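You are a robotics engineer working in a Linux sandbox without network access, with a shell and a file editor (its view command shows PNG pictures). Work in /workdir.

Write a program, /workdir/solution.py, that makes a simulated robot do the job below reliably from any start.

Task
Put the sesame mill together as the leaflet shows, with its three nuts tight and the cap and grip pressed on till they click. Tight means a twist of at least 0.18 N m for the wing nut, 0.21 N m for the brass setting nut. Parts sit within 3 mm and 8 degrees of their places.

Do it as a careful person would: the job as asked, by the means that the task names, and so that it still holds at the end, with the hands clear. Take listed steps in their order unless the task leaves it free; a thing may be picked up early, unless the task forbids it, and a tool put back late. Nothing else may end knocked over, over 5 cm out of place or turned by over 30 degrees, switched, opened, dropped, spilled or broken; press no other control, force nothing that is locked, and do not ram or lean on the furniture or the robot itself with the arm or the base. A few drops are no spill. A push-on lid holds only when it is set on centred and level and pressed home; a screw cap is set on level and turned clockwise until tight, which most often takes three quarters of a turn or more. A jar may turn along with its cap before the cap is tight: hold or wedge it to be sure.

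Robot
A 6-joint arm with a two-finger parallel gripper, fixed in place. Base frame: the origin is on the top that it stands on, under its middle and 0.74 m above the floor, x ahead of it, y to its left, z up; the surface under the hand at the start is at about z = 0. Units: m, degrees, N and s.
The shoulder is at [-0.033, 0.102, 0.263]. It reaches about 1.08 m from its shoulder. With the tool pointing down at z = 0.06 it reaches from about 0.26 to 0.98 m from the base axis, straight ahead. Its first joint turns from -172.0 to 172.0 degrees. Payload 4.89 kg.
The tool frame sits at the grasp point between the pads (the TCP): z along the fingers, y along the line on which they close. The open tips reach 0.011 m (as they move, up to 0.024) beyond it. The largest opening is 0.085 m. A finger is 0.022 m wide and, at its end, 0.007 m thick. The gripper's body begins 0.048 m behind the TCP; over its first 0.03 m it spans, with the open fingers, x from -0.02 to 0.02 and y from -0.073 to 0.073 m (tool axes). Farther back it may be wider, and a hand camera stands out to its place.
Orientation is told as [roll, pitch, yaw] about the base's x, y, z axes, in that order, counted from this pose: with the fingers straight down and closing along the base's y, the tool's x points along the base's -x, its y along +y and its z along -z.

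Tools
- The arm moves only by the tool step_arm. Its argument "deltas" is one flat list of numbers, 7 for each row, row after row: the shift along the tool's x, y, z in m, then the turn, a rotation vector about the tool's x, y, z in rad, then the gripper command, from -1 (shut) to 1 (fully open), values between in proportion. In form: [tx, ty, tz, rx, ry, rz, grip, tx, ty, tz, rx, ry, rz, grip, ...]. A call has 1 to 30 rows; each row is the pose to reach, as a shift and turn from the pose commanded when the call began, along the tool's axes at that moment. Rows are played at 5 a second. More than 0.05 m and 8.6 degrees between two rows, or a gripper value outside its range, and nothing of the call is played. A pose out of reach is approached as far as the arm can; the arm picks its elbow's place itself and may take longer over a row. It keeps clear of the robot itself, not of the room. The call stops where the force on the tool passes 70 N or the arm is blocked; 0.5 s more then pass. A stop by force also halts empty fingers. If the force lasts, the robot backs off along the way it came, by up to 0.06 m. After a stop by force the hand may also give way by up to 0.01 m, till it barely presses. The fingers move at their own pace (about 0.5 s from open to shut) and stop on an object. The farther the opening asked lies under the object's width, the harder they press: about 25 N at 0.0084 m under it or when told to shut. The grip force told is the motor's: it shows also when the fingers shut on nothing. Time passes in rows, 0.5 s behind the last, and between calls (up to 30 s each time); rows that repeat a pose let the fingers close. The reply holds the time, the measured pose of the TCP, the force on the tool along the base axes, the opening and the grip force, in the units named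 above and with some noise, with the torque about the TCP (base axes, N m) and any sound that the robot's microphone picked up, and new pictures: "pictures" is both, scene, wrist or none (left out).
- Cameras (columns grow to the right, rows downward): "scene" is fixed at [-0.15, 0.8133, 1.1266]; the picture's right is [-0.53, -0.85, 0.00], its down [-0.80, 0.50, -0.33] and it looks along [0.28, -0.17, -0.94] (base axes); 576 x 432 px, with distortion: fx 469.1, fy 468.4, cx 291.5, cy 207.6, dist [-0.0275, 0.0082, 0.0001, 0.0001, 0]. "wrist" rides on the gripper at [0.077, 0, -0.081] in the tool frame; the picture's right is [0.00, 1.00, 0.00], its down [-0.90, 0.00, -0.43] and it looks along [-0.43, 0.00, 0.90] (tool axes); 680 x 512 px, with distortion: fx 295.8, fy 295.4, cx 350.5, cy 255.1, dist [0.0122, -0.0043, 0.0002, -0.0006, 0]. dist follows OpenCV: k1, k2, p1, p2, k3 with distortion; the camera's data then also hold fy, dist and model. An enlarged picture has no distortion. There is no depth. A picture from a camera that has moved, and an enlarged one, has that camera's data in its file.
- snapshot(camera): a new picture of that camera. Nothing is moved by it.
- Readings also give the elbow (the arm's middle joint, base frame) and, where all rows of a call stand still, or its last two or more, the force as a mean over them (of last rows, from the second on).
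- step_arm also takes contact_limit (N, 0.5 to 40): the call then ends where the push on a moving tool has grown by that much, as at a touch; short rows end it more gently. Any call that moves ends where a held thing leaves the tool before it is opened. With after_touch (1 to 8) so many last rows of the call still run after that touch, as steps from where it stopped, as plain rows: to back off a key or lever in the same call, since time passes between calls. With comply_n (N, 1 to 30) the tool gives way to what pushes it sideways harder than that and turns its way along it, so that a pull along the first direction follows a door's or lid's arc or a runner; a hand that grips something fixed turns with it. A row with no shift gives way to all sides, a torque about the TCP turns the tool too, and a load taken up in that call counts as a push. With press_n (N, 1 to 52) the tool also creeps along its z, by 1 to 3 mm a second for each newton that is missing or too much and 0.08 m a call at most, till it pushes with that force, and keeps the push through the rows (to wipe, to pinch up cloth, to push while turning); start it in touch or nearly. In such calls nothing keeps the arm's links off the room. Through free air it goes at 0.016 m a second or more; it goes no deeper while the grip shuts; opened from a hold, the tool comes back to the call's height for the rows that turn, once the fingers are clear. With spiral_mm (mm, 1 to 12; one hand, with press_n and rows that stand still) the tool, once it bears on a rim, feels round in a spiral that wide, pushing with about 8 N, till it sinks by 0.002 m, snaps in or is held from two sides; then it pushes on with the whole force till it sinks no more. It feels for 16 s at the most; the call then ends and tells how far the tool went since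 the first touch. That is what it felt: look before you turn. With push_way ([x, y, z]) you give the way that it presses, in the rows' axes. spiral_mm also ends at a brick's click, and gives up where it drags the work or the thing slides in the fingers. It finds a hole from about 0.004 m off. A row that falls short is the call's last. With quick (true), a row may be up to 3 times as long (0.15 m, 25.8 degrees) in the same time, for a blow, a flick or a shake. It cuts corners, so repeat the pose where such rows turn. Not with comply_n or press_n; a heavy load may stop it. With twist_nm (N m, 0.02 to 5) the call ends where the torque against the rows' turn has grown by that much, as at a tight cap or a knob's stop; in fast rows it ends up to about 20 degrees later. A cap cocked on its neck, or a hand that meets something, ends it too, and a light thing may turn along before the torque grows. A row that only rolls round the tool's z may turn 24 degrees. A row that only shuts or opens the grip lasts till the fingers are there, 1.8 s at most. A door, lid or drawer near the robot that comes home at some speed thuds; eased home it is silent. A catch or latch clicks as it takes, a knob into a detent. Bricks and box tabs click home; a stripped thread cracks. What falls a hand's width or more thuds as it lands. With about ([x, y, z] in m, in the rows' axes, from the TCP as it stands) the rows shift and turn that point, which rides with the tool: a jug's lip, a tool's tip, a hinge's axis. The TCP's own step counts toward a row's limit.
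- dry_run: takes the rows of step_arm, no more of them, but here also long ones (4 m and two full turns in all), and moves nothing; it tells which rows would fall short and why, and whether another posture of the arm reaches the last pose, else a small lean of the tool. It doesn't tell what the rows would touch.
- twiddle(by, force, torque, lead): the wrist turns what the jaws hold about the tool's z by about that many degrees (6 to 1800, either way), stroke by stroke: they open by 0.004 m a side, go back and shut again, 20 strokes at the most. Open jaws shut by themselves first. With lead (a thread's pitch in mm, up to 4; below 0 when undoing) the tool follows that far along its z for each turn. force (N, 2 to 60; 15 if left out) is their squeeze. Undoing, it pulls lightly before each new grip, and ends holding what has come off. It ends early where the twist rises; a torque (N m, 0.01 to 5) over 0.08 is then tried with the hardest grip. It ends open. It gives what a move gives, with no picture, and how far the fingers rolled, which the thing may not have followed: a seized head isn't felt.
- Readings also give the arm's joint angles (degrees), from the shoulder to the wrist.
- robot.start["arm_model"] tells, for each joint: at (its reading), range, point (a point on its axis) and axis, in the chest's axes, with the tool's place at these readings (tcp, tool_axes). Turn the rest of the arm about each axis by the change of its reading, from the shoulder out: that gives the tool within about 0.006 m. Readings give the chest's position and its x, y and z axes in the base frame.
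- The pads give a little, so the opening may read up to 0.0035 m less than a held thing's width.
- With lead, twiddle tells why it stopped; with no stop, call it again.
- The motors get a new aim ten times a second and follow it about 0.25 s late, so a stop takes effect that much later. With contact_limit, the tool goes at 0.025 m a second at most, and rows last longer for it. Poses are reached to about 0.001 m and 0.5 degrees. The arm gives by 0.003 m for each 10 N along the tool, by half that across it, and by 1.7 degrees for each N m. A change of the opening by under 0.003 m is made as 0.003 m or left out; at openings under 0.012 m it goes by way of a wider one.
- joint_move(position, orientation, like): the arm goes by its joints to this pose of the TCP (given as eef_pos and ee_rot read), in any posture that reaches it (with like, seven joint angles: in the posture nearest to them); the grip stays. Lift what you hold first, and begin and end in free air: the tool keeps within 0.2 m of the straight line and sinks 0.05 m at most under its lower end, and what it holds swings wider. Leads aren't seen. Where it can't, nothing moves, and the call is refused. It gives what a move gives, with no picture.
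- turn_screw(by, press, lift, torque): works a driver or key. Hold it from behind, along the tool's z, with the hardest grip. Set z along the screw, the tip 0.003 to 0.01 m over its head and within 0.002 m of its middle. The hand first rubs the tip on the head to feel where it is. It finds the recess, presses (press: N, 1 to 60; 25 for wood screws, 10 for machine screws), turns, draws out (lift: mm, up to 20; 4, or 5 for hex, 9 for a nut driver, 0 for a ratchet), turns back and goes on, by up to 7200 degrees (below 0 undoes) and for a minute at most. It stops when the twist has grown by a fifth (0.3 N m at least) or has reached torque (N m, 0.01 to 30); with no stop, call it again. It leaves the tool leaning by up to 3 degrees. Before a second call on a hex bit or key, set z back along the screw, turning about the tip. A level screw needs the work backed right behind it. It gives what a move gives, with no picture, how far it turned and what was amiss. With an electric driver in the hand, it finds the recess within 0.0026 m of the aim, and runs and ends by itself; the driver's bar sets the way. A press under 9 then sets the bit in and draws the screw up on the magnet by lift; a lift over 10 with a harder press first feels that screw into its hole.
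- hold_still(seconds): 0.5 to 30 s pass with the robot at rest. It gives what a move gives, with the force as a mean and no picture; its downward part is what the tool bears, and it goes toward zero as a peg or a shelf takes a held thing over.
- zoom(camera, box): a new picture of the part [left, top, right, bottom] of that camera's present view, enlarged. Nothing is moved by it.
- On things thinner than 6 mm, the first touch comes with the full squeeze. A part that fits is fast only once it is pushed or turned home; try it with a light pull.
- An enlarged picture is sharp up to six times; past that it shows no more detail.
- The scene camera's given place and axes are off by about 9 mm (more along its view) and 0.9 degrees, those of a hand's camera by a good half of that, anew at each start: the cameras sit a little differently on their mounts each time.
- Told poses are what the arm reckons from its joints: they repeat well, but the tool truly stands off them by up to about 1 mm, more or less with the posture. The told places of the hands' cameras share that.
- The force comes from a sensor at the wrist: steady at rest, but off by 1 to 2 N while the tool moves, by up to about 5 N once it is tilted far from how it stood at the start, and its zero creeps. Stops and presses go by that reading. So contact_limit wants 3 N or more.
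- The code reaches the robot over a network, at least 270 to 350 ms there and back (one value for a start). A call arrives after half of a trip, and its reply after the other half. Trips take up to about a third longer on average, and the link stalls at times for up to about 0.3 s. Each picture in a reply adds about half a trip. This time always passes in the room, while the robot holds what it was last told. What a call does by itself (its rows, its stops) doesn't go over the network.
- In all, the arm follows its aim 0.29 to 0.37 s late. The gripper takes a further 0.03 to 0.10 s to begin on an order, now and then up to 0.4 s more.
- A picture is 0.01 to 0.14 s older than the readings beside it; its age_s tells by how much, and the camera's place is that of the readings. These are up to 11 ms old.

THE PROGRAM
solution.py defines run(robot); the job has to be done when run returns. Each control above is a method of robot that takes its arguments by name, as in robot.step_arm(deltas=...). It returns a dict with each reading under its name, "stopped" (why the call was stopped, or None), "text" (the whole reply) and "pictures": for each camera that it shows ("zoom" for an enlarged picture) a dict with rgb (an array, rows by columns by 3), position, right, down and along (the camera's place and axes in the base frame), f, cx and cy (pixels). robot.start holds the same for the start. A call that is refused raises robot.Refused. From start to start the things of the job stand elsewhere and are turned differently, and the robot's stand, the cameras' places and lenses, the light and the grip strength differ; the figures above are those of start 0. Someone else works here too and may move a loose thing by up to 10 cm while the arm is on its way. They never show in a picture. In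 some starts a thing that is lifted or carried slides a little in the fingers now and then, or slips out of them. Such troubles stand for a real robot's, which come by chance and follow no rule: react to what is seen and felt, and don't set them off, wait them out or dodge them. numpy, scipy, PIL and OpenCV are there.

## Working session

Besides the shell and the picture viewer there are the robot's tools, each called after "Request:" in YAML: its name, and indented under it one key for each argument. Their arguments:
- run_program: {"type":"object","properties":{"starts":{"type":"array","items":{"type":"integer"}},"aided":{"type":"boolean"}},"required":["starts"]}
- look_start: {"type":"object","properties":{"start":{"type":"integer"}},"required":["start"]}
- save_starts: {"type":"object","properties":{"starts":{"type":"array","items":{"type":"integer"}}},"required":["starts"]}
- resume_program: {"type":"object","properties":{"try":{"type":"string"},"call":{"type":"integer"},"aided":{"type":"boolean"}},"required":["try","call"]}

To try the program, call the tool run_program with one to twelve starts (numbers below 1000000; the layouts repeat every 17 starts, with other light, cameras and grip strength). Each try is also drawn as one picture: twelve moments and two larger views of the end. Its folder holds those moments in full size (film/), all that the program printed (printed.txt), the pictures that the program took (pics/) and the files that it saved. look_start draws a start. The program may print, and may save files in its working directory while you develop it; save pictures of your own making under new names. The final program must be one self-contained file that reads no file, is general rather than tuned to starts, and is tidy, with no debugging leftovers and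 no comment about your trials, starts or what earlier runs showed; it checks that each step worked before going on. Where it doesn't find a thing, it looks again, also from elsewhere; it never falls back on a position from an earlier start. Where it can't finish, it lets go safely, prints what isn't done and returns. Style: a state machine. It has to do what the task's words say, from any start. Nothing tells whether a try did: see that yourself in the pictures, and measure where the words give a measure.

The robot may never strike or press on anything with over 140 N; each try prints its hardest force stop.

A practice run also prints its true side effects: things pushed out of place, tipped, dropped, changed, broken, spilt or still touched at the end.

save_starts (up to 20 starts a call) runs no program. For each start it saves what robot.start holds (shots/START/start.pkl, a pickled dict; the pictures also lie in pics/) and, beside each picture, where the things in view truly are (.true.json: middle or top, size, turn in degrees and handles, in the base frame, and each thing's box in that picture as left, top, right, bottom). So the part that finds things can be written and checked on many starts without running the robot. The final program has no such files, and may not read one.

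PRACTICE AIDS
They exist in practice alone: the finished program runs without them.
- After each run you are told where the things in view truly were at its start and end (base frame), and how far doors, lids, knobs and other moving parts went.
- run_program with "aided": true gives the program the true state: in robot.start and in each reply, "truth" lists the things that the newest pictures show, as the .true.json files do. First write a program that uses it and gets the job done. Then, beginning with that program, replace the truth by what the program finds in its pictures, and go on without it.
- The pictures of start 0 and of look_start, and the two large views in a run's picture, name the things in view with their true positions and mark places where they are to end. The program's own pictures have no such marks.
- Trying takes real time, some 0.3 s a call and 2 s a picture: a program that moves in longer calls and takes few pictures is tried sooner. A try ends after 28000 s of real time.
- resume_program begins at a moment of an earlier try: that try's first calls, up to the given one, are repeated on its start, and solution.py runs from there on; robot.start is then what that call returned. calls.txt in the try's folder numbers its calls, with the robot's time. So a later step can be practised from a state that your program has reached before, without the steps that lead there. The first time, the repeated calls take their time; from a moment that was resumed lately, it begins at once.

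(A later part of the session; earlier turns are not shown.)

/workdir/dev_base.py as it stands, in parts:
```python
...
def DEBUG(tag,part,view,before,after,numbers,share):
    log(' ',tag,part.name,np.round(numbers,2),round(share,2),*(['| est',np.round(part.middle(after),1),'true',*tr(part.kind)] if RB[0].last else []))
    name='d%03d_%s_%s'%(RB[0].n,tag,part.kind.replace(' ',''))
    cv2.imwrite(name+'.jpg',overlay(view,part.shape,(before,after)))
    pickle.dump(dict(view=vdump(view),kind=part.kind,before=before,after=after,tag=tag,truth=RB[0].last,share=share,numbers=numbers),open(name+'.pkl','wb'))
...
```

Request:
run_program:
  starts: [143,144,145,147,148,149,150,151,152,153,154,155]

```text
start 143: the program ran to its end; ended at 1658 s after 604 calls; force stops 0; side effects: none; picture: runs/054_start143/film.png
truly, at the start (base frame, m): meal drawer middle [0.253, 0.438, 0.017], turned -85.0 degrees; short brass bush middle [0.111, 0.643, 0.007], turned -86.0 degrees; lower grinding disc middle [0.187, 0.91, 0.006], turned -94.0 degrees; mill runner middle [0.102, 0.816, 0.033], turned -76.0 degrees; mill housing middle [0.338, 0.942, 0.022], turned -66.0 degrees; white spacer middle [0.125, 0.372, 0.006], turned -52.0 degrees; white spacer middle [0.374, 0.37, 0.006], turned -94.0 degrees; steel hopper middle [0.262, 0.767, 0.016], turned -87.0 degrees; mill crank middle [0.354, 0.456, 0.012], turned -97.0 degrees; blue collar middle [0.25, 0.291, 0.004], turned -79.0 degrees; wing nut middle [0.234, 0.353, 0.01], turned -109.0 degrees; wing nut middle [0.074, 0.353, 0.01], turned -60.0 degrees; crank grip middle [0.086, 0.419, 0.018], turned -73.0 degrees; brass setting nut middle [0.147, 0.484, 0.007], turned -115.0 degrees; axle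 cap middle [0.039, 0.411, 0.008], turned -74.0 degrees
truly, at the end (base frame, m): meal drawer middle [0.239, 0.6, 0.025], turned -90.0 degrees; mill runner middle [0.25, 0.6, 0.1], turned -89.0 degrees; mill housing middle [0.25, 0.6, 0.076], turned 90.0 degrees; white spacer middle [0.251, 0.536, 0.068], turned -52.0 degrees; white spacer middle [0.25, 0.664, 0.068], turned 145.0 degrees; steel hopper middle [0.251, 0.6, 0.102], turned -87.0 degrees; mill crank middle [0.25, 0.566, 0.134], turned -91.0 degrees; blue collar middle [0.25, 0.6, 0.138], turned -78.0 degrees; wing nut middle [0.25, 0.536, 0.083], turned -143.0 degrees; wing nut middle [0.25, 0.664, 0.083], turned -138.0 degrees; crank grip middle [0.249, 0.528, 0.152], turned -72.0 degrees; brass setting nut middle [0.25, 0.6, 0.149], turned -89.0 degrees; axle cap middle [0.25, 0.6, 0.168], turned -15.0 degrees
axle cap: it has moved in the fingers
The mill is together.

start 144: the program ran to its end; ended at 1619 s after 628 calls; force stops 0; side effects: none; picture: runs/054_start144/film.png
truly, at the start (base frame, m): meal drawer middle [0.57, 0.114, 0.017], turned -120.0 degrees; short brass bush middle [0.6, 0.432, 0.007], turned -151.0 degrees; lower grinding disc middle [0.714, 0.589, 0.006], turned -149.0 degrees; mill runner middle [0.619, 0.51, 0.033], turned -148.0 degrees; mill housing middle [0.859, 0.486, 0.022], turned -108.0 degrees; white spacer middle [0.373, 0.022, 0.006], turned -102.0 degrees; white spacer middle [0.407, -0.055, 0.006], turned -97.0 degrees; steel hopper middle [0.688, 0.33, 0.016], turned -121.0 degrees; mill crank middle [0.449, 0.012, 0.012], turned -118.0 degrees; blue collar middle [0.342, 0.057, 0.004], turned -129.0 degrees; wing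 nut middle [0.449, 0.159, 0.01], turned -152.0 degrees; wing nut middle [0.431, 0.097, 0.01], turned -166.0 degrees; crank grip middle [0.338, 0.241, 0.018], turned -121.0 degrees; brass setting nut middle [0.489, 0.24, 0.007], turned -167.0 degrees; axle cap middle [0.381, 0.076, 0.008], turned -121.0 degrees; mill leaflet middle [0.742, -0.017, 0.133], turned -143.0 degrees
truly, at the end (base frame, m): meal drawer middle [0.593, 0.256, 0.025], turned -135.0 degrees; mill runner middle [0.601, 0.247, 0.1], turned 167.0 degrees; mill housing middle [0.601, 0.247, 0.076], turned 45.0 degrees; white spacer middle [0.646, 0.293, 0.068], turned 139.0 degrees; white spacer middle [0.556, 0.202, 0.068], turned 37.0 degrees; steel hopper middle [0.601, 0.247, 0.102], turned -121.0 degrees; mill crank middle [0.577, 0.223, 0.134], turned -134.0 degrees; blue collar middle [0.601, 0.248, 0.138], turned -122.0 degrees; wing nut middle [0.646, 0.293, 0.083], turned 169.0 degrees; wing nut middle [0.556, 0.202, 0.083], turned 173.0 degrees; crank grip middle [0.551, 0.196, 0.152], turned -135.0 degrees; brass setting nut middle [0.601, 0.247, 0.149], turned 173.0 degrees; axle cap middle [0.601, 0.247, 0.168], turned -92.0 degrees; mill leaflet middle [0.742, -0.017, 0.133], turned -143.0 degrees
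lower disc: it has moved in the fingers
The mill is together.

start 145: the program ran to its end; ended at 1643 s after 590 calls; force stops 0; side effects: none; picture: runs/054_start145/film.png
truly, at the start (base frame, m): meal drawer middle [0.298, 0.447, 0.017], turned -94.0 degrees; short brass bush middle [0.051, 0.668, 0.007], turned -129.0 degrees; lower grinding disc middle [0.169, 0.794, 0.006], turned -101.0 degrees; mill runner middle [0.059, 0.801, 0.033], turned -93.0 degrees; mill housing middle [0.281, 0.955, 0.022], turned -77.0 degrees; white spacer middle [0.247, 0.288, 0.006], turned -111.0 degrees; white spacer middle [0.228, 0.225, 0.006], turned -68.0 degrees; steel hopper middle [0.279, 0.765, 0.016], turned -82.0 degrees; mill crank middle [0.304, 0.352, 0.012], turned -76.0 degrees; blue collar middle [0.238, 0.349, 0.004], turned -61.0 degrees; wing nut middle [0.093, 0.479, 0.01], turned -100.0 degrees; wing nut middle [0.096, 0.423, 0.01], turned -78.0 degrees; crank grip middle [0.137, 0.511, 0.018], turned -108.0 degrees; brass setting nut middle [0.081, 0.576, 0.007], turned -88.0 degrees; axle cap middle [0.203, 0.4, 0.008], turned -113.0 degrees; thumb nut middle [0.223, 0.126, 0.009], turned 180.0 degrees
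truly, at the end (base frame, m): meal drawer middle [0.239, 0.6, 0.025], turned -90.0 degrees; mill runner middle [0.251, 0.6, 0.1], turned -148.0 degrees; mill housing middle [0.25, 0.6, 0.076], turned 90.0 degrees; white spacer middle [0.25, 0.664, 0.068], turned 129.0 degrees; white spacer middle [0.251, 0.536, 0.068], turned -144.0 degrees; steel hopper middle [0.251, 0.6, 0.102], turned -83.0 degrees; mill crank middle [0.251, 0.566, 0.134], turned -89.0 degrees; blue collar middle [0.25, 0.6, 0.138], turned -33.0 degrees; wing nut middle [0.25, 0.664, 0.083], turned -138.0 degrees; wing nut middle [0.25, 0.536, 0.083], turned -142.0 degrees; crank grip middle [0.252, 0.528, 0.152], turned -122.0 degrees; brass setting nut middle [0.25, 0.6, 0.149], turned 16.0 degrees; axle cap middle [0.25, 0.6, 0.168], turned -99.0 degrees
lower disc: it has left the fingers
The mill is together.

start 147: the program ran to its end; ended at 1546 s after 602 calls; force stops 0; side effects: none; picture: runs/054_start147/film.png
truly, at the start (base frame, m): meal drawer middle [0.26, 0.453, 0.017], turned -94.0 degrees; short brass bush middle [0.174, 0.787, 0.007], turned -81.0 degrees; lower grinding disc middle [0.064, 0.907, 0.006], turned -117.0 degrees; mill runner middle [0.061, 0.798, 0.033], turned -111.0 degrees; mill housing middle [0.188, 0.922, 0.022], turned -97.0 degrees; white spacer middle [0.207, 0.308, 0.006], turned -80.0 degrees; white spacer middle [0.405, 0.277, 0.006], turned -64.0 degrees; steel hopper middle [0.28, 0.736, 0.016], turned -123.0 degrees; mill crank middle [0.358, 0.44, 0.012], turned -96.0 degrees; blue collar middle [0.016, 0.372, 0.004], turned -105.0 degrees; wing nut middle [0.255, 0.337, 0.01], turned -120.0 degrees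; wing nut middle [0.297, 0.375, 0.01], turned -100.0 degrees; crank grip middle [0.184, 0.387, 0.018], turned -105.0 degrees; brass setting nut middle [0.175, 0.524, 0.007], turned -107.0 degrees; axle cap middle [0.102, 0.384, 0.008], turned -60.0 degrees
truly, at the end (base frame, m): meal drawer middle [0.239, 0.6, 0.025], turned -90.0 degrees; mill runner middle [0.25, 0.6, 0.1], turned -89.0 degrees; mill housing middle [0.25, 0.6, 0.076], turned -90.0 degrees; white spacer middle [0.25, 0.664, 0.068], turned 145.0 degrees; white spacer middle [0.25, 0.535, 0.068], turned 11.0 degrees; steel hopper middle [0.25, 0.6, 0.102], turned -123.0 degrees; mill crank middle [0.25, 0.565, 0.134], turned -91.0 degrees; blue collar middle [0.25, 0.6, 0.138], turned -134.0 degrees; wing nut middle [0.25, 0.664, 0.083], turned -139.0 degrees; wing nut middle [0.25, 0.536, 0.083], turned -144.0 degrees; crank grip middle [0.25, 0.528, 0.152], turned -105.0 degrees; brass setting nut middle [0.25, 0.6, 0.149], turned -116.0 degrees; axle cap middle [0.25, 0.6, 0.168], turned -60.0 degrees
lower disc: it is not between the pads
The mill is together.

start 148: the program ran to its end; ended at 1580 s after 562 calls; force stops 0; side effects: none; picture: runs/054_start148/film.png
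truly, at the start (base frame, m): meal drawer middle [0.33, 0.43, 0.017], turned -103.0 degrees; short brass bush middle [0.139, 0.73, 0.007], turned -87.0 degrees; lower grinding disc middle [0.077, 0.929, 0.006], turned -81.0 degrees; mill runner middle [0.074, 0.731, 0.033], turned -71.0 degrees; mill housing middle [0.216, 0.911, 0.022], turned -109.0 degrees; white spacer middle [0.156, 0.214, 0.006], turned -52.0 degrees; white spacer middle [0.247, 0.21, 0.006], turned -56.0 degrees; steel hopper middle [0.238, 0.721, 0.016], turned -70.0 degrees; mill crank middle [0.348, 0.309, 0.012], turned -83.0 degrees; blue collar middle [0.088, 0.386, 0.004], turned -66.0 degrees; wing nut middle [0.196, 0.45, 0.01], turned -124.0 degrees; wing nut middle [0.104, 0.315, 0.01], turned -90.0 degrees; crank grip middle [0.232, 0.358, 0.018], turned -75.0 degrees; brass setting nut middle [0.109, 0.482, 0.007], turned -113.0 degrees; axle cap middle [0.024, 0.342, 0.008], turned -76.0 degrees; mill leaflet middle [0.468, 0.706, 0.133], turned -83.0 degrees
truly, at the end (base frame, m): meal drawer middle [0.239, 0.601, 0.025], turned -90.0 degrees; mill runner middle [0.25, 0.6, 0.1], turned -88.0 degrees; mill housing middle [0.25, 0.601, 0.076], turned -90.0 degrees; white spacer middle [0.25, 0.664, 0.068], turned -37.0 degrees; white spacer middle [0.251, 0.536, 0.068], turned -119.0 degrees; steel hopper middle [0.25, 0.6, 0.102], turned -85.0 degrees; mill crank middle [0.251, 0.566, 0.134], turned -89.0 degrees; blue collar middle [0.25, 0.6, 0.138], turned -69.0 degrees; wing nut middle [0.25, 0.536, 0.083], turned -134.0 degrees; wing nut middle [0.25, 0.664, 0.083], turned -135.0 degrees; crank grip middle [0.252, 0.528, 0.152], turned -68.0 degrees; brass setting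 nut middle [0.25, 0.6, 0.149], turned -104.0 degrees; axle cap middle [0.25, 0.6, 0.168], turned -91.0 degrees; mill leaflet middle [0.468, 0.706, 0.133], turned -83.0 degrees
drawer: it is no longer where it was
The mill is together.

start 149: the program ran to its end; ended at 1737 s after 620 calls; force stops 0; side effects: none; picture: runs/054_start149/film.png
truly, at the start (base frame, m): meal drawer middle [0.235, 0.476, 0.017], turned -108.0 degrees; short brass bush middle [0.109, 0.667, 0.007], turned -95.0 degrees; lower grinding disc middle [0.053, 0.873, 0.006], turned -123.0 degrees; mill runner middle [0.174, 0.825, 0.033], turned -73.0 degrees; mill housing middle [0.197, 0.965, 0.022], turned -91.0 degrees; white spacer middle [0.13, 0.254, 0.006], turned -80.0 degrees; white spacer middle [0.272, 0.261, 0.006], turned -72.0 degrees; steel hopper middle [0.302, 0.795, 0.016], turned -75.0 degrees; mill crank middle [0.331, 0.351, 0.012], turned -55.0 degrees; blue collar middle [0.205, 0.332, 0.004], turned -95.0 degrees; wing nut middle [0.253, 0.391, 0.01], turned -108.0 degrees; wing nut middle [0.253, 0.323, 0.01], turned -82.0 degrees; crank grip middle [0.112, 0.446, 0.018], turned -68.0 degrees; brass setting nut middle [0.136, 0.504, 0.007], turned -86.0 degrees; axle cap middle [0.116, 0.321, 0.008], turned -61.0 degrees
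truly, at the end (base frame, m): meal drawer middle [0.239, 0.6, 0.025], turned -90.0 degrees; mill runner middle [0.25, 0.6, 0.1], turned -89.0 degrees; mill housing middle [0.251, 0.6, 0.076], turned 90.0 degrees; white spacer middle [0.25, 0.664, 0.068], turned -35.0 degrees; white spacer middle [0.251, 0.536, 0.068], turned -13.0 degrees; steel hopper middle [0.25, 0.6, 0.102], turned -74.0 degrees; mill crank middle [0.251, 0.566, 0.134], turned -90.0 degrees; blue collar middle [0.25, 0.6, 0.138], turned -80.0 degrees; wing nut middle [0.25, 0.536, 0.083], turned -156.0 degrees; wing nut middle [0.25, 0.664, 0.083], turned 45.0 degrees; crank grip middle [0.251, 0.528, 0.152], turned -68.0 degrees; brass setting nut middle [0.25, 0.6, 0.149], turned -56.0 degrees; axle cap middle [0.25, 0.6, 0.168], turned -61.0 degrees
drawer: the arm was stopped on its way: stopped in row 4: the held thing left the tool; the commanded pose is now the measured one
drawer: the arm was stopped on its way: stopped in row 4: the held thing left the tool; the commanded pose is now the measured one
lower disc: the arm was stopped on its way: stopped in row 4: the held thing left the tool; the commanded pose is now the measured one
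second wing nut: it is not between the pads
The mill is together.

start 150: the program ran to its end; ended at 1875 s after 670 calls; force stops 0; side effects: none; picture: runs/054_start150/film.png
truly, at the start (base frame, m): meal drawer middle [0.253, 0.438, 0.017], turned -99.0 degrees; short brass bush middle [0.16, 0.673, 0.007], turned -83.0 degrees; lower grinding disc middle [0.152, 0.863, 0.006], turned -91.0 degrees; mill runner middle [0.045, 0.725, 0.033], turned -92.0 degrees; mill housing middle [0.259, 0.96, 0.022], turned -81.0 degrees; white spacer middle [0.227, 0.275, 0.006], turned -98.0 degrees; white spacer middle [0.322, 0.211, 0.006], turned -121.0 degrees; steel hopper middle [0.239, 0.746, 0.016], turned -74.0 degrees; mill crank middle [0.296, 0.338, 0.012], turned -90.0 degrees; blue collar middle [0.149, 0.382, 0.004], turned -106.0 degrees; wing nut middle [0.105, 0.364, 0.01], turned -107.0 degrees; wing nut middle [0.178, 0.32, 0.01], turned -89.0 degrees; crank grip middle [0.104, 0.461, 0.018], turned -128.0 degrees; brass setting nut middle [0.1, 0.532, 0.007], turned -82.0 degrees; axle cap middle [0.017, 0.395, 0.008], turned -126.0 degrees
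truly, at the end (base frame, m): meal drawer middle [0.239, 0.599, 0.025], turned -90.0 degrees; mill runner middle [0.251, 0.6, 0.1], turned -89.0 degrees; mill housing middle [0.25, 0.599, 0.076], turned 90.0 degrees; white spacer middle [0.251, 0.664, 0.068], turned 142.0 degrees; white spacer middle [0.25, 0.535, 0.068], turned -46.0 degrees; steel hopper middle [0.25, 0.6, 0.102], turned -89.0 degrees; mill crank middle [0.251, 0.566, 0.134], turned -90.0 degrees; blue collar middle [0.25, 0.6, 0.138], turned -113.0 degrees; wing nut middle [0.25, 0.536, 0.083], turned -137.0 degrees; wing nut middle [0.25, 0.664, 0.083], turned -138.0 degrees; crank grip middle [0.252, 0.528, 0.152], turned -142.0 degrees; brass setting nut middle [0.25, 0.6, 0.149], turned -40.0 degrees; axle cap middle [0.25, 0.6, 0.168], turned -169.0 degrees; mill leaflet middle [0.49, 0.638, 0.133], turned -103.0 degrees
housing: the arm was stopped on its way: stopped in row 5: the held thing left the tool; the commanded pose is now the measured one
housing: it has left the fingers
axle cap: it is not between the pads
The mill is together.

start 151: the program ran to its end; ended at 1594 s after 591 calls; force stops 0; side effects: none; picture: runs/054_start151/film.png
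truly, at the start (base frame, m): meal drawer middle [0.241, 0.491, 0.017], turned -90.0 degrees; short brass bush middle [0.07, 0.613, 0.007], turned -60.0 degrees; lower grinding disc middle [0.11, 0.81, 0.006], turned -83.0 degrees; mill runner middle [0.092, 0.681, 0.033], turned -84.0 degrees; mill housing middle [0.307, 0.925, 0.022], turned -105.0 degrees; white spacer middle [0.08, 0.344, 0.006], turned -101.0 degrees; white spacer middle [0.37, 0.238, 0.006], turned -105.0 degrees; steel hopper middle [0.302, 0.747, 0.016], turned -69.0 degrees; mill crank middle [0.256, 0.32, 0.012], turned -79.0 degrees; blue collar middle [0.166, 0.366, 0.004], turned -100.0 degrees; wing nut middle [0.33, 0.462, 0.01], turned -101.0 degrees; wing nut middle [0.34, 0.314, 0.01], turned -85.0 degrees; crank grip middle [0.043, 0.515, 0.018], turned -62.0 degrees; brass setting nut middle [0.142, 0.509, 0.007], turned -100.0 degrees; axle cap middle [0.122, 0.384, 0.008], turned -122.0 degrees
truly, at the end (base frame, m): meal drawer middle [0.239, 0.6, 0.025], turned -90.0 degrees; mill runner middle [0.25, 0.6, 0.1], turned -88.0 degrees; mill housing middle [0.25, 0.599, 0.076], turned 90.0 degrees; white spacer middle [0.251, 0.663, 0.068], turned 108.0 degrees; white spacer middle [0.25, 0.535, 0.068], turned -55.0 degrees; steel hopper middle [0.251, 0.599, 0.102], turned -69.0 degrees; mill crank middle [0.25, 0.565, 0.134], turned -90.0 degrees; blue collar middle [0.25, 0.6, 0.138], turned -112.0 degrees; wing nut middle [0.25, 0.664, 0.083], turned 46.0 degrees; wing nut middle [0.25, 0.536, 0.083], turned -135.0 degrees; crank grip middle [0.25, 0.528, 0.152], turned -76.0 degrees; brass setting nut middle [0.25, 0.6, 0.149], turned -133.0 degrees; axle cap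 middle [0.25, 0.6, 0.168], turned -123.0 degrees; mill leaflet middle [0.484, 0.669, 0.133], turned -93.0 degrees
second wing nut: it is not between the pads
The mill is together.

start 152: the program ran to its end; ended at 1502 s after 537 calls; force stops 0; side effects: none; picture: runs/054_start152/film.png
truly, at the start (base frame, m): meal drawer middle [0.366, 0.499, 0.017], turned -103.0 degrees; short brass bush middle [0.188, 0.687, 0.007], turned -68.0 degrees; lower grinding disc middle [0.07, 0.864, 0.006], turned -55.0 degrees; mill runner middle [0.042, 0.724, 0.033], turned -121.0 degrees; mill housing middle [0.318, 0.945, 0.022], turned -64.0 degrees; white spacer middle [0.204, 0.24, 0.006], turned -71.0 degrees; white spacer middle [0.262, 0.282, 0.006], turned -96.0 degrees; steel hopper middle [0.283, 0.75, 0.016], turned -104.0 degrees; mill crank middle [0.278, 0.357, 0.012], turned -71.0 degrees; blue collar middle [0.04, 0.345, 0.004], turned -91.0 degrees; wing nut middle [0.243, 0.476, 0.01], turned -101.0 degrees; wing nut middle [0.102, 0.283, 0.01], turned -110.0 degrees; crank grip middle [0.183, 0.521, 0.018], turned -128.0 degrees; brass setting nut middle [0.072, 0.58, 0.007], turned -62.0 degrees; axle cap middle [0.162, 0.292, 0.008], turned -70.0 degrees; mill leaflet middle [0.562, 0.663, 0.133], turned -91.0 degrees
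truly, at the end (base frame, m): meal drawer middle [0.238, 0.601, 0.025], turned -90.0 degrees; mill runner middle [0.25, 0.6, 0.1], turned -88.0 degrees; mill housing middle [0.25, 0.6, 0.076], turned 90.0 degrees; white spacer middle [0.25, 0.664, 0.068], turned -57.0 degrees; white spacer middle [0.25, 0.535, 0.068], turned -37.0 degrees; steel hopper middle [0.25, 0.6, 0.102], turned -104.0 degrees; mill crank middle [0.251, 0.566, 0.134], turned -90.0 degrees; blue collar middle [0.25, 0.6, 0.138], turned -94.0 degrees; wing nut middle [0.25, 0.664, 0.083], turned -141.0 degrees; wing nut middle [0.25, 0.536, 0.083], turned 139.0 degrees; crank grip middle [0.251, 0.528, 0.152], turned -99.0 degrees; brass setting nut middle [0.25, 0.6, 0.149], turned -49.0 degrees; axle cap middle [0.25, 0.6, 0.168], turned -54.0 degrees
The mill is together.

start 153: the program ran to its end; ended at 1643 s after 616 calls; force stops 0; side effects: none; picture: runs/054_start153/film.png
truly, at the start (base frame, m): meal drawer middle [0.305, 0.436, 0.017], turned -73.0 degrees; short brass bush middle [0.075, 0.712, 0.007], turned -86.0 degrees; lower grinding disc middle [0.083, 0.899, 0.006], turned -66.0 degrees; mill runner middle [0.085, 0.807, 0.033], turned -94.0 degrees; mill housing middle [0.401, 0.924, 0.022], turned -124.0 degrees; white spacer middle [0.167, 0.294, 0.006], turned -98.0 degrees; white spacer middle [0.258, 0.212, 0.006], turned -68.0 degrees; steel hopper middle [0.23, 0.732, 0.016], turned -82.0 degrees; mill crank middle [0.362, 0.322, 0.012], turned -82.0 degrees; blue collar middle [0.102, 0.384, 0.004], turned -114.0 degrees; wing nut middle [0.089, 0.445, 0.01], turned -86.0 degrees; wing nut middle [0.297, 0.28, 0.01], turned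 -89.0 degrees; crank grip middle [0.011, 0.449, 0.018], turned -109.0 degrees; brass setting nut middle [0.137, 0.476, 0.007], turned -53.0 degrees; axle cap middle [0.214, 0.323, 0.008], turned -98.0 degrees; mill leaflet middle [0.556, 0.572, 0.133], turned -93.0 degrees
truly, at the end (base frame, m): meal drawer middle [0.239, 0.6, 0.025], turned -90.0 degrees; mill runner middle [0.25, 0.6, 0.1], turned -148.0 degrees; mill housing middle [0.251, 0.6, 0.076], turned 90.0 degrees; white spacer middle [0.25, 0.663, 0.068], turned 128.0 degrees; white spacer middle [0.25, 0.536, 0.068], turned 3.0 degrees; steel hopper middle [0.25, 0.6, 0.102], turned -97.0 degrees; mill crank middle [0.25, 0.565, 0.134], turned -90.0 degrees; blue collar middle [0.25, 0.6, 0.138], turned -154.0 degrees; wing nut middle [0.25, 0.536, 0.083], turned -139.0 degrees; wing nut middle [0.25, 0.664, 0.083], turned -137.0 degrees; crank grip middle [0.25, 0.528, 0.152], turned -124.0 degrees; brass setting nut middle [0.25, 0.6, 0.149], turned -94.0 degrees; axle cap middle [0.25, 0.6, 0.168], turned -72.0 degrees
drawer: it does not enter its slot
first spacer: it is no longer where it was
The mill is together.

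start 154: the program ran to its end; ended at 1518 s after 540 calls; force stops 0; side effects: none; picture: runs/054_start154/film.png
truly, at the start (base frame, m): meal drawer middle [0.164, 0.486, 0.017], turned -81.0 degrees; short brass bush middle [0.156, 0.704, 0.007], turned -51.0 degrees; lower grinding disc middle [0.074, 0.898, 0.006], turned -54.0 degrees; mill runner middle [0.072, 0.813, 0.033], turned -96.0 degrees; mill housing middle [0.294, 0.941, 0.022], turned -118.0 degrees; white spacer middle [0.097, 0.294, 0.006], turned -129.0 degrees; white spacer middle [0.409, 0.313, 0.006], turned -76.0 degrees; steel hopper middle [0.255, 0.773, 0.016], turned -76.0 degrees; mill crank middle [0.316, 0.311, 0.012], turned -99.0 degrees; blue collar middle [0.218, 0.35, 0.004], turned -63.0 degrees; wing nut middle [0.299, 0.412, 0.01], turned -93.0 degrees; wing nut middle [0.254, 0.405, 0.01], turned -103.0 degrees; crank grip middle [0.096, 0.387, 0.018], turned -112.0 degrees; brass setting nut middle [0.053, 0.574, 0.007], turned -104.0 degrees; axle cap middle [0.078, 0.34, 0.008], turned -117.0 degrees
truly, at the end (base frame, m): meal drawer middle [0.239, 0.6, 0.025], turned -90.0 degrees; mill runner middle [0.25, 0.6, 0.1], turned -148.0 degrees; mill housing middle [0.25, 0.6, 0.076], turned 90.0 degrees; white spacer middle [0.25, 0.663, 0.068], turned 71.0 degrees; white spacer middle [0.25, 0.536, 0.068], turned -16.0 degrees; steel hopper middle [0.25, 0.6, 0.102], turned -76.0 degrees; mill crank middle [0.251, 0.566, 0.134], turned -89.0 degrees; blue collar middle [0.25, 0.6, 0.138], turned -34.0 degrees; wing nut middle [0.25, 0.536, 0.083], turned -139.0 degrees; wing nut middle [0.25, 0.664, 0.083], turned -137.0 degrees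; crank grip middle [0.252, 0.528, 0.152], turned -112.0 degrees; brass setting nut middle [0.25, 0.6, 0.149], turned -91.0 degrees; axle cap middle [0.25, 0.6, 0.168], turned -117.0 degrees; mill leaflet middle [0.496, 0.687, 0.133], turned -91.0 degrees
The mill is together.

start 155: the program ran to its end; ended at 1781 s after 695 calls; force stops 0; side effects: none; picture: runs/054_start155/film.png
truly, at the start (base frame, m): meal drawer middle [0.217, 0.453, 0.017], turned -87.0 degrees; short brass bush middle [0.142, 0.675, 0.007], turned -103.0 degrees; lower grinding disc middle [0.084, 0.933, 0.006], turned -67.0 degrees; mill runner middle [0.151, 0.808, 0.033], turned -60.0 degrees; mill housing middle [0.288, 0.926, 0.022], turned -71.0 degrees; white spacer middle [0.194, 0.196, 0.006], turned -107.0 degrees; white spacer middle [0.325, 0.238, 0.006], turned -87.0 degrees; steel hopper middle [0.277, 0.756, 0.016], turned -90.0 degrees; mill crank middle [0.297, 0.331, 0.012], turned -74.0 degrees; blue collar middle [0.072, 0.358, 0.004], turned -103.0 degrees; wing nut middle [0.191, 0.369, 0.01], turned -111.0 degrees; wing nut middle [0.096, 0.408, 0.01], turned -69.0 degrees; crank grip middle [0.144, 0.375, 0.018], turned -77.0 degrees; brass setting nut middle [0.088, 0.484, 0.007], turned -102.0 degrees; axle cap middle [0.229, 0.33, 0.008], turned -99.0 degrees
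truly, at the end (base frame, m): meal drawer middle [0.238, 0.6, 0.025], turned -90.0 degrees; mill runner middle [0.25, 0.6, 0.1], turned -29.0 degrees; mill housing middle [0.25, 0.6, 0.076], turned -90.0 degrees; white spacer middle [0.25, 0.664, 0.068], turned -77.0 degrees; white spacer middle [0.25, 0.536, 0.068], turned -13.0 degrees; steel hopper middle [0.25, 0.6, 0.102], turned -91.0 degrees; mill crank middle [0.25, 0.566, 0.134], turned -91.0 degrees; blue collar middle [0.25, 0.6, 0.138], turned -97.0 degrees; wing nut middle [0.25, 0.536, 0.083], turned -143.0 degrees; wing nut middle [0.25, 0.664, 0.083], turned -140.0 degrees; crank grip middle [0.249, 0.528, 0.152], turned -76.0 degrees; brass setting nut middle [0.25, 0.6, 0.149], turned -133.0 degrees; axle cap middle [0.25, 0.6, 0.168], turned -84.0 degrees; mill leaflet middle [0.451, 0.613, 0.133], turned -93.0 degrees
The mill is together.
```

```bash
cd /workdir; for d in runs/054_*; do cmp -s $d/solution.py solution.py && echo -n "same " || echo -n "DIFF "; done; echo; grep -c "DEBUG\|open(\|pickle\|truth" solution.py; cp solution.py tmp/solution_054.py; ls runs/054_start149; head -3 runs/054_start149/calls.txt | cut -c1-300; tail -22 runs/054_start149/calls.txt | cut -c1-200; python3 - <<'E'
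import cv2,glob,numpy as np
ims=[]
for d in sorted(glob.glob('/workdir/runs/054_*')):
    p=sorted(glob.glob(d+'/film/*.png'))[-1]; im=cv2.imread(p)
    im=cv2.resize(im[20:330,130:520],(400,318),interpolation=cv2.INTER_CUBIC)
    cv2.putText(im,d[-3:],(5,25),0,0.9,(0,0,255),2); ims.append(im)
cv2.imwrite('/workdir/tmp/v.png',np.vstack([np.hstack(ims[i:i+4]) for i in (0,4,8)]))
E
```

```text
same same same same same same same same same same same same 
0
calls.txt
film
film.png
pics
printed.txt
solution.py
1 0.2 s snapshot
2 1.6 s step_arm
3 4.4 s step_arm
599 1697.2 s step_arm
600 1701.8 s step_arm
601 1702.1 s zoom
602 1703.9 s step_arm
603 1705.9 s step_arm
604 1707.5 s step_arm
605 1708.9 s step_arm
606 1710.3 s step_arm
607 1714.4 s step_arm
608 1714.8 s zoom
609 1716.5 s joint_move
610 1720.4 s step_arm
611 1722.1 s step_arm
612 1723.5 s step_arm
613 1725.0 s step_arm
614 1726.5 s step_arm
615 1728.0 s step_arm
616 1729.4 s step_arm
617 1731.4 s step_arm
618 1734.6 s step_arm
619 1734.9 s zoom
620 1737.0 s step_arm
```

View /workdir/tmp/v.png

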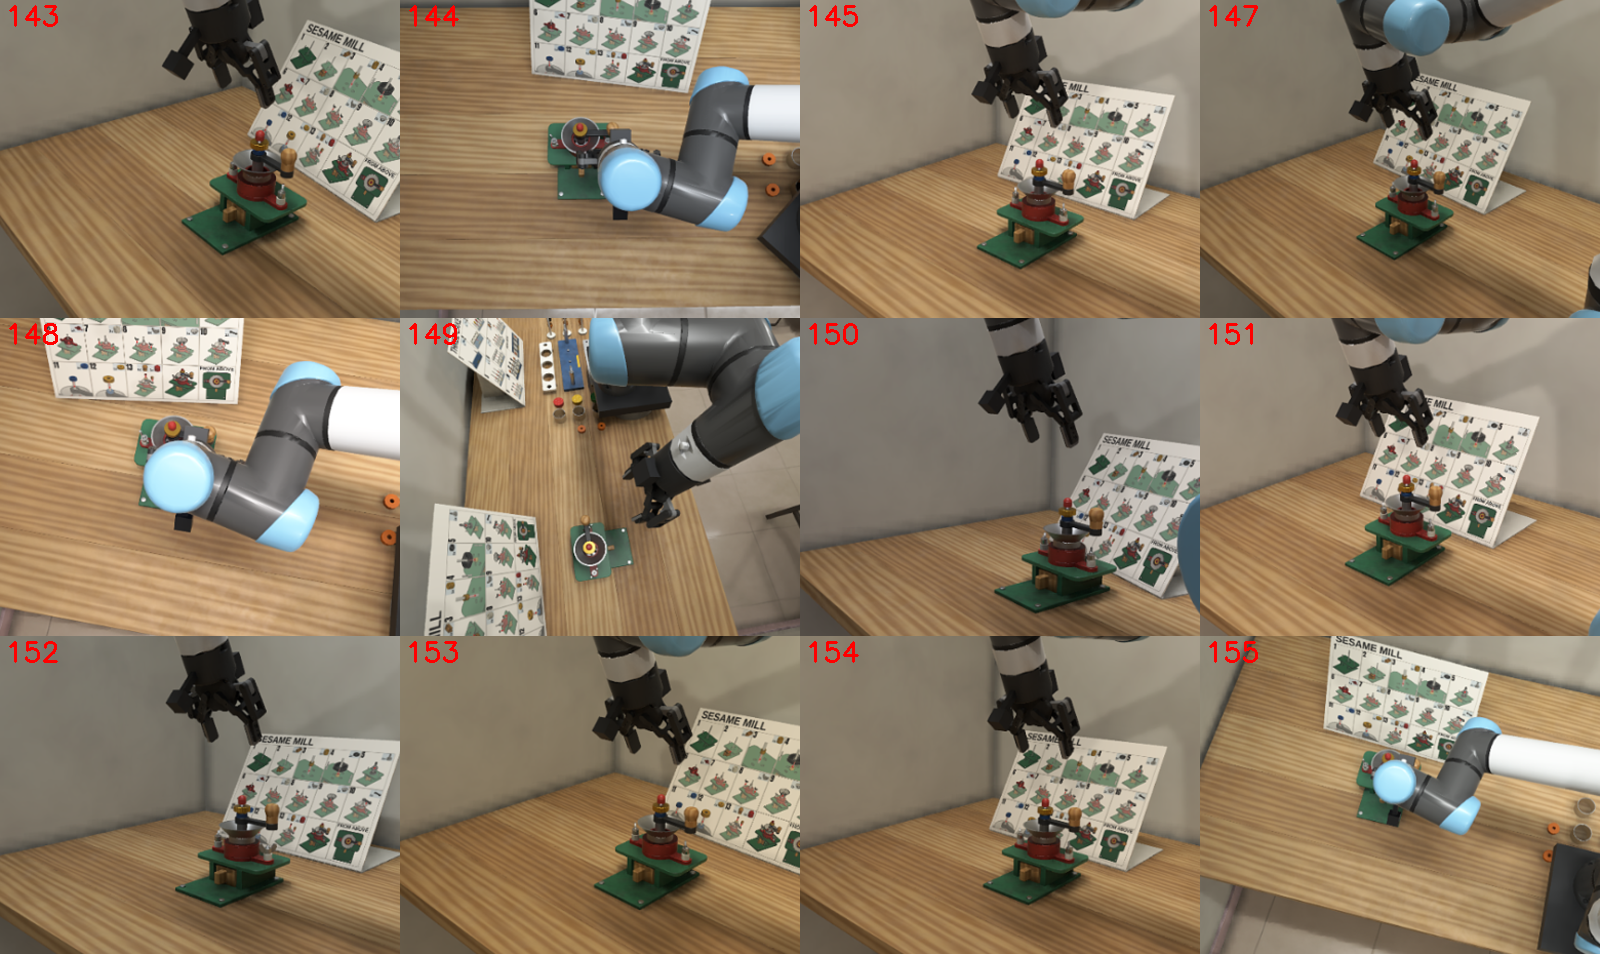

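View /workdir/runs/054_start149/film.png

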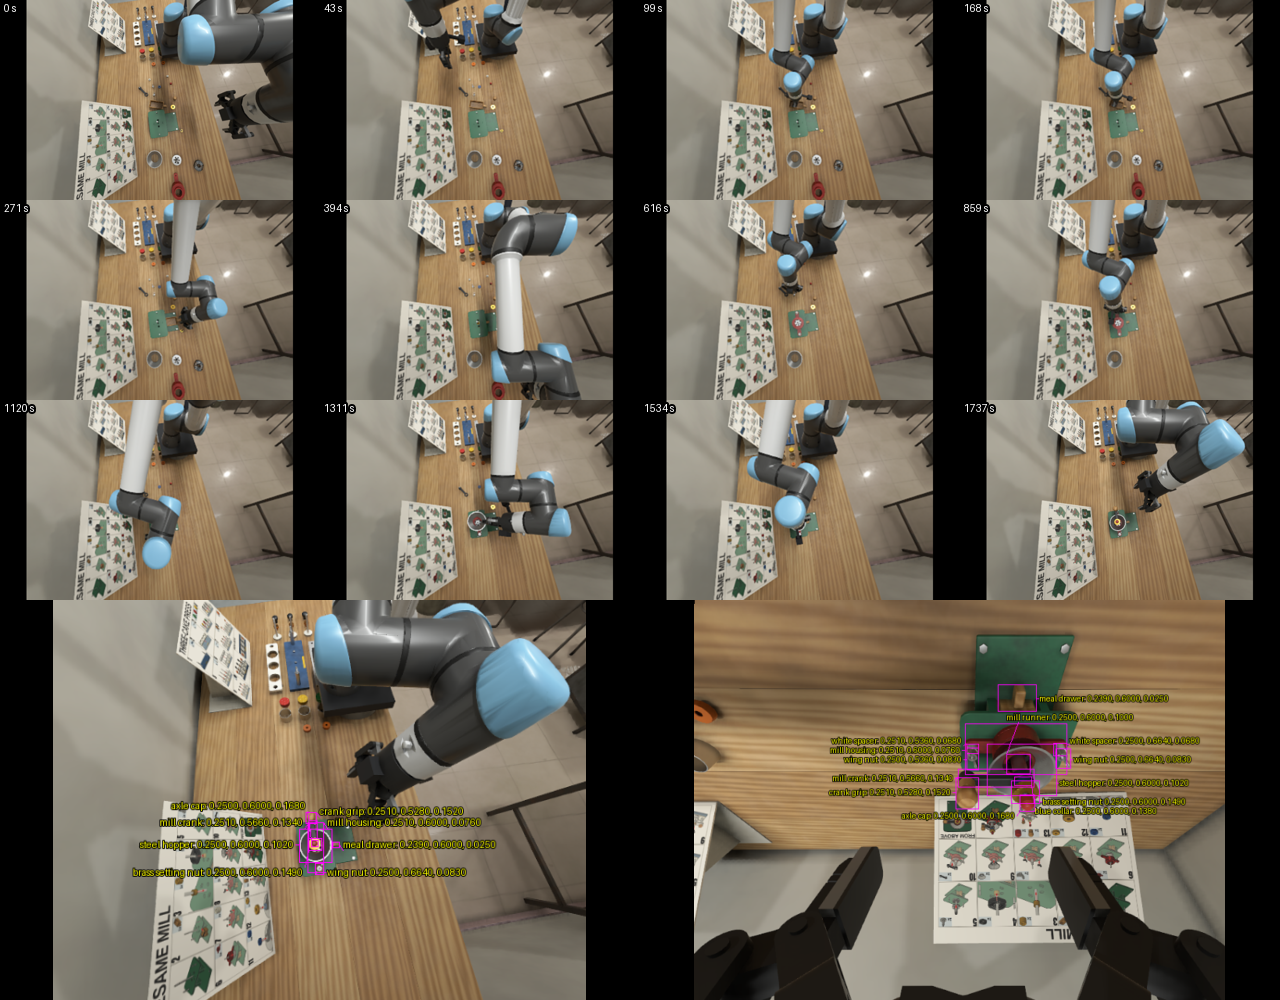

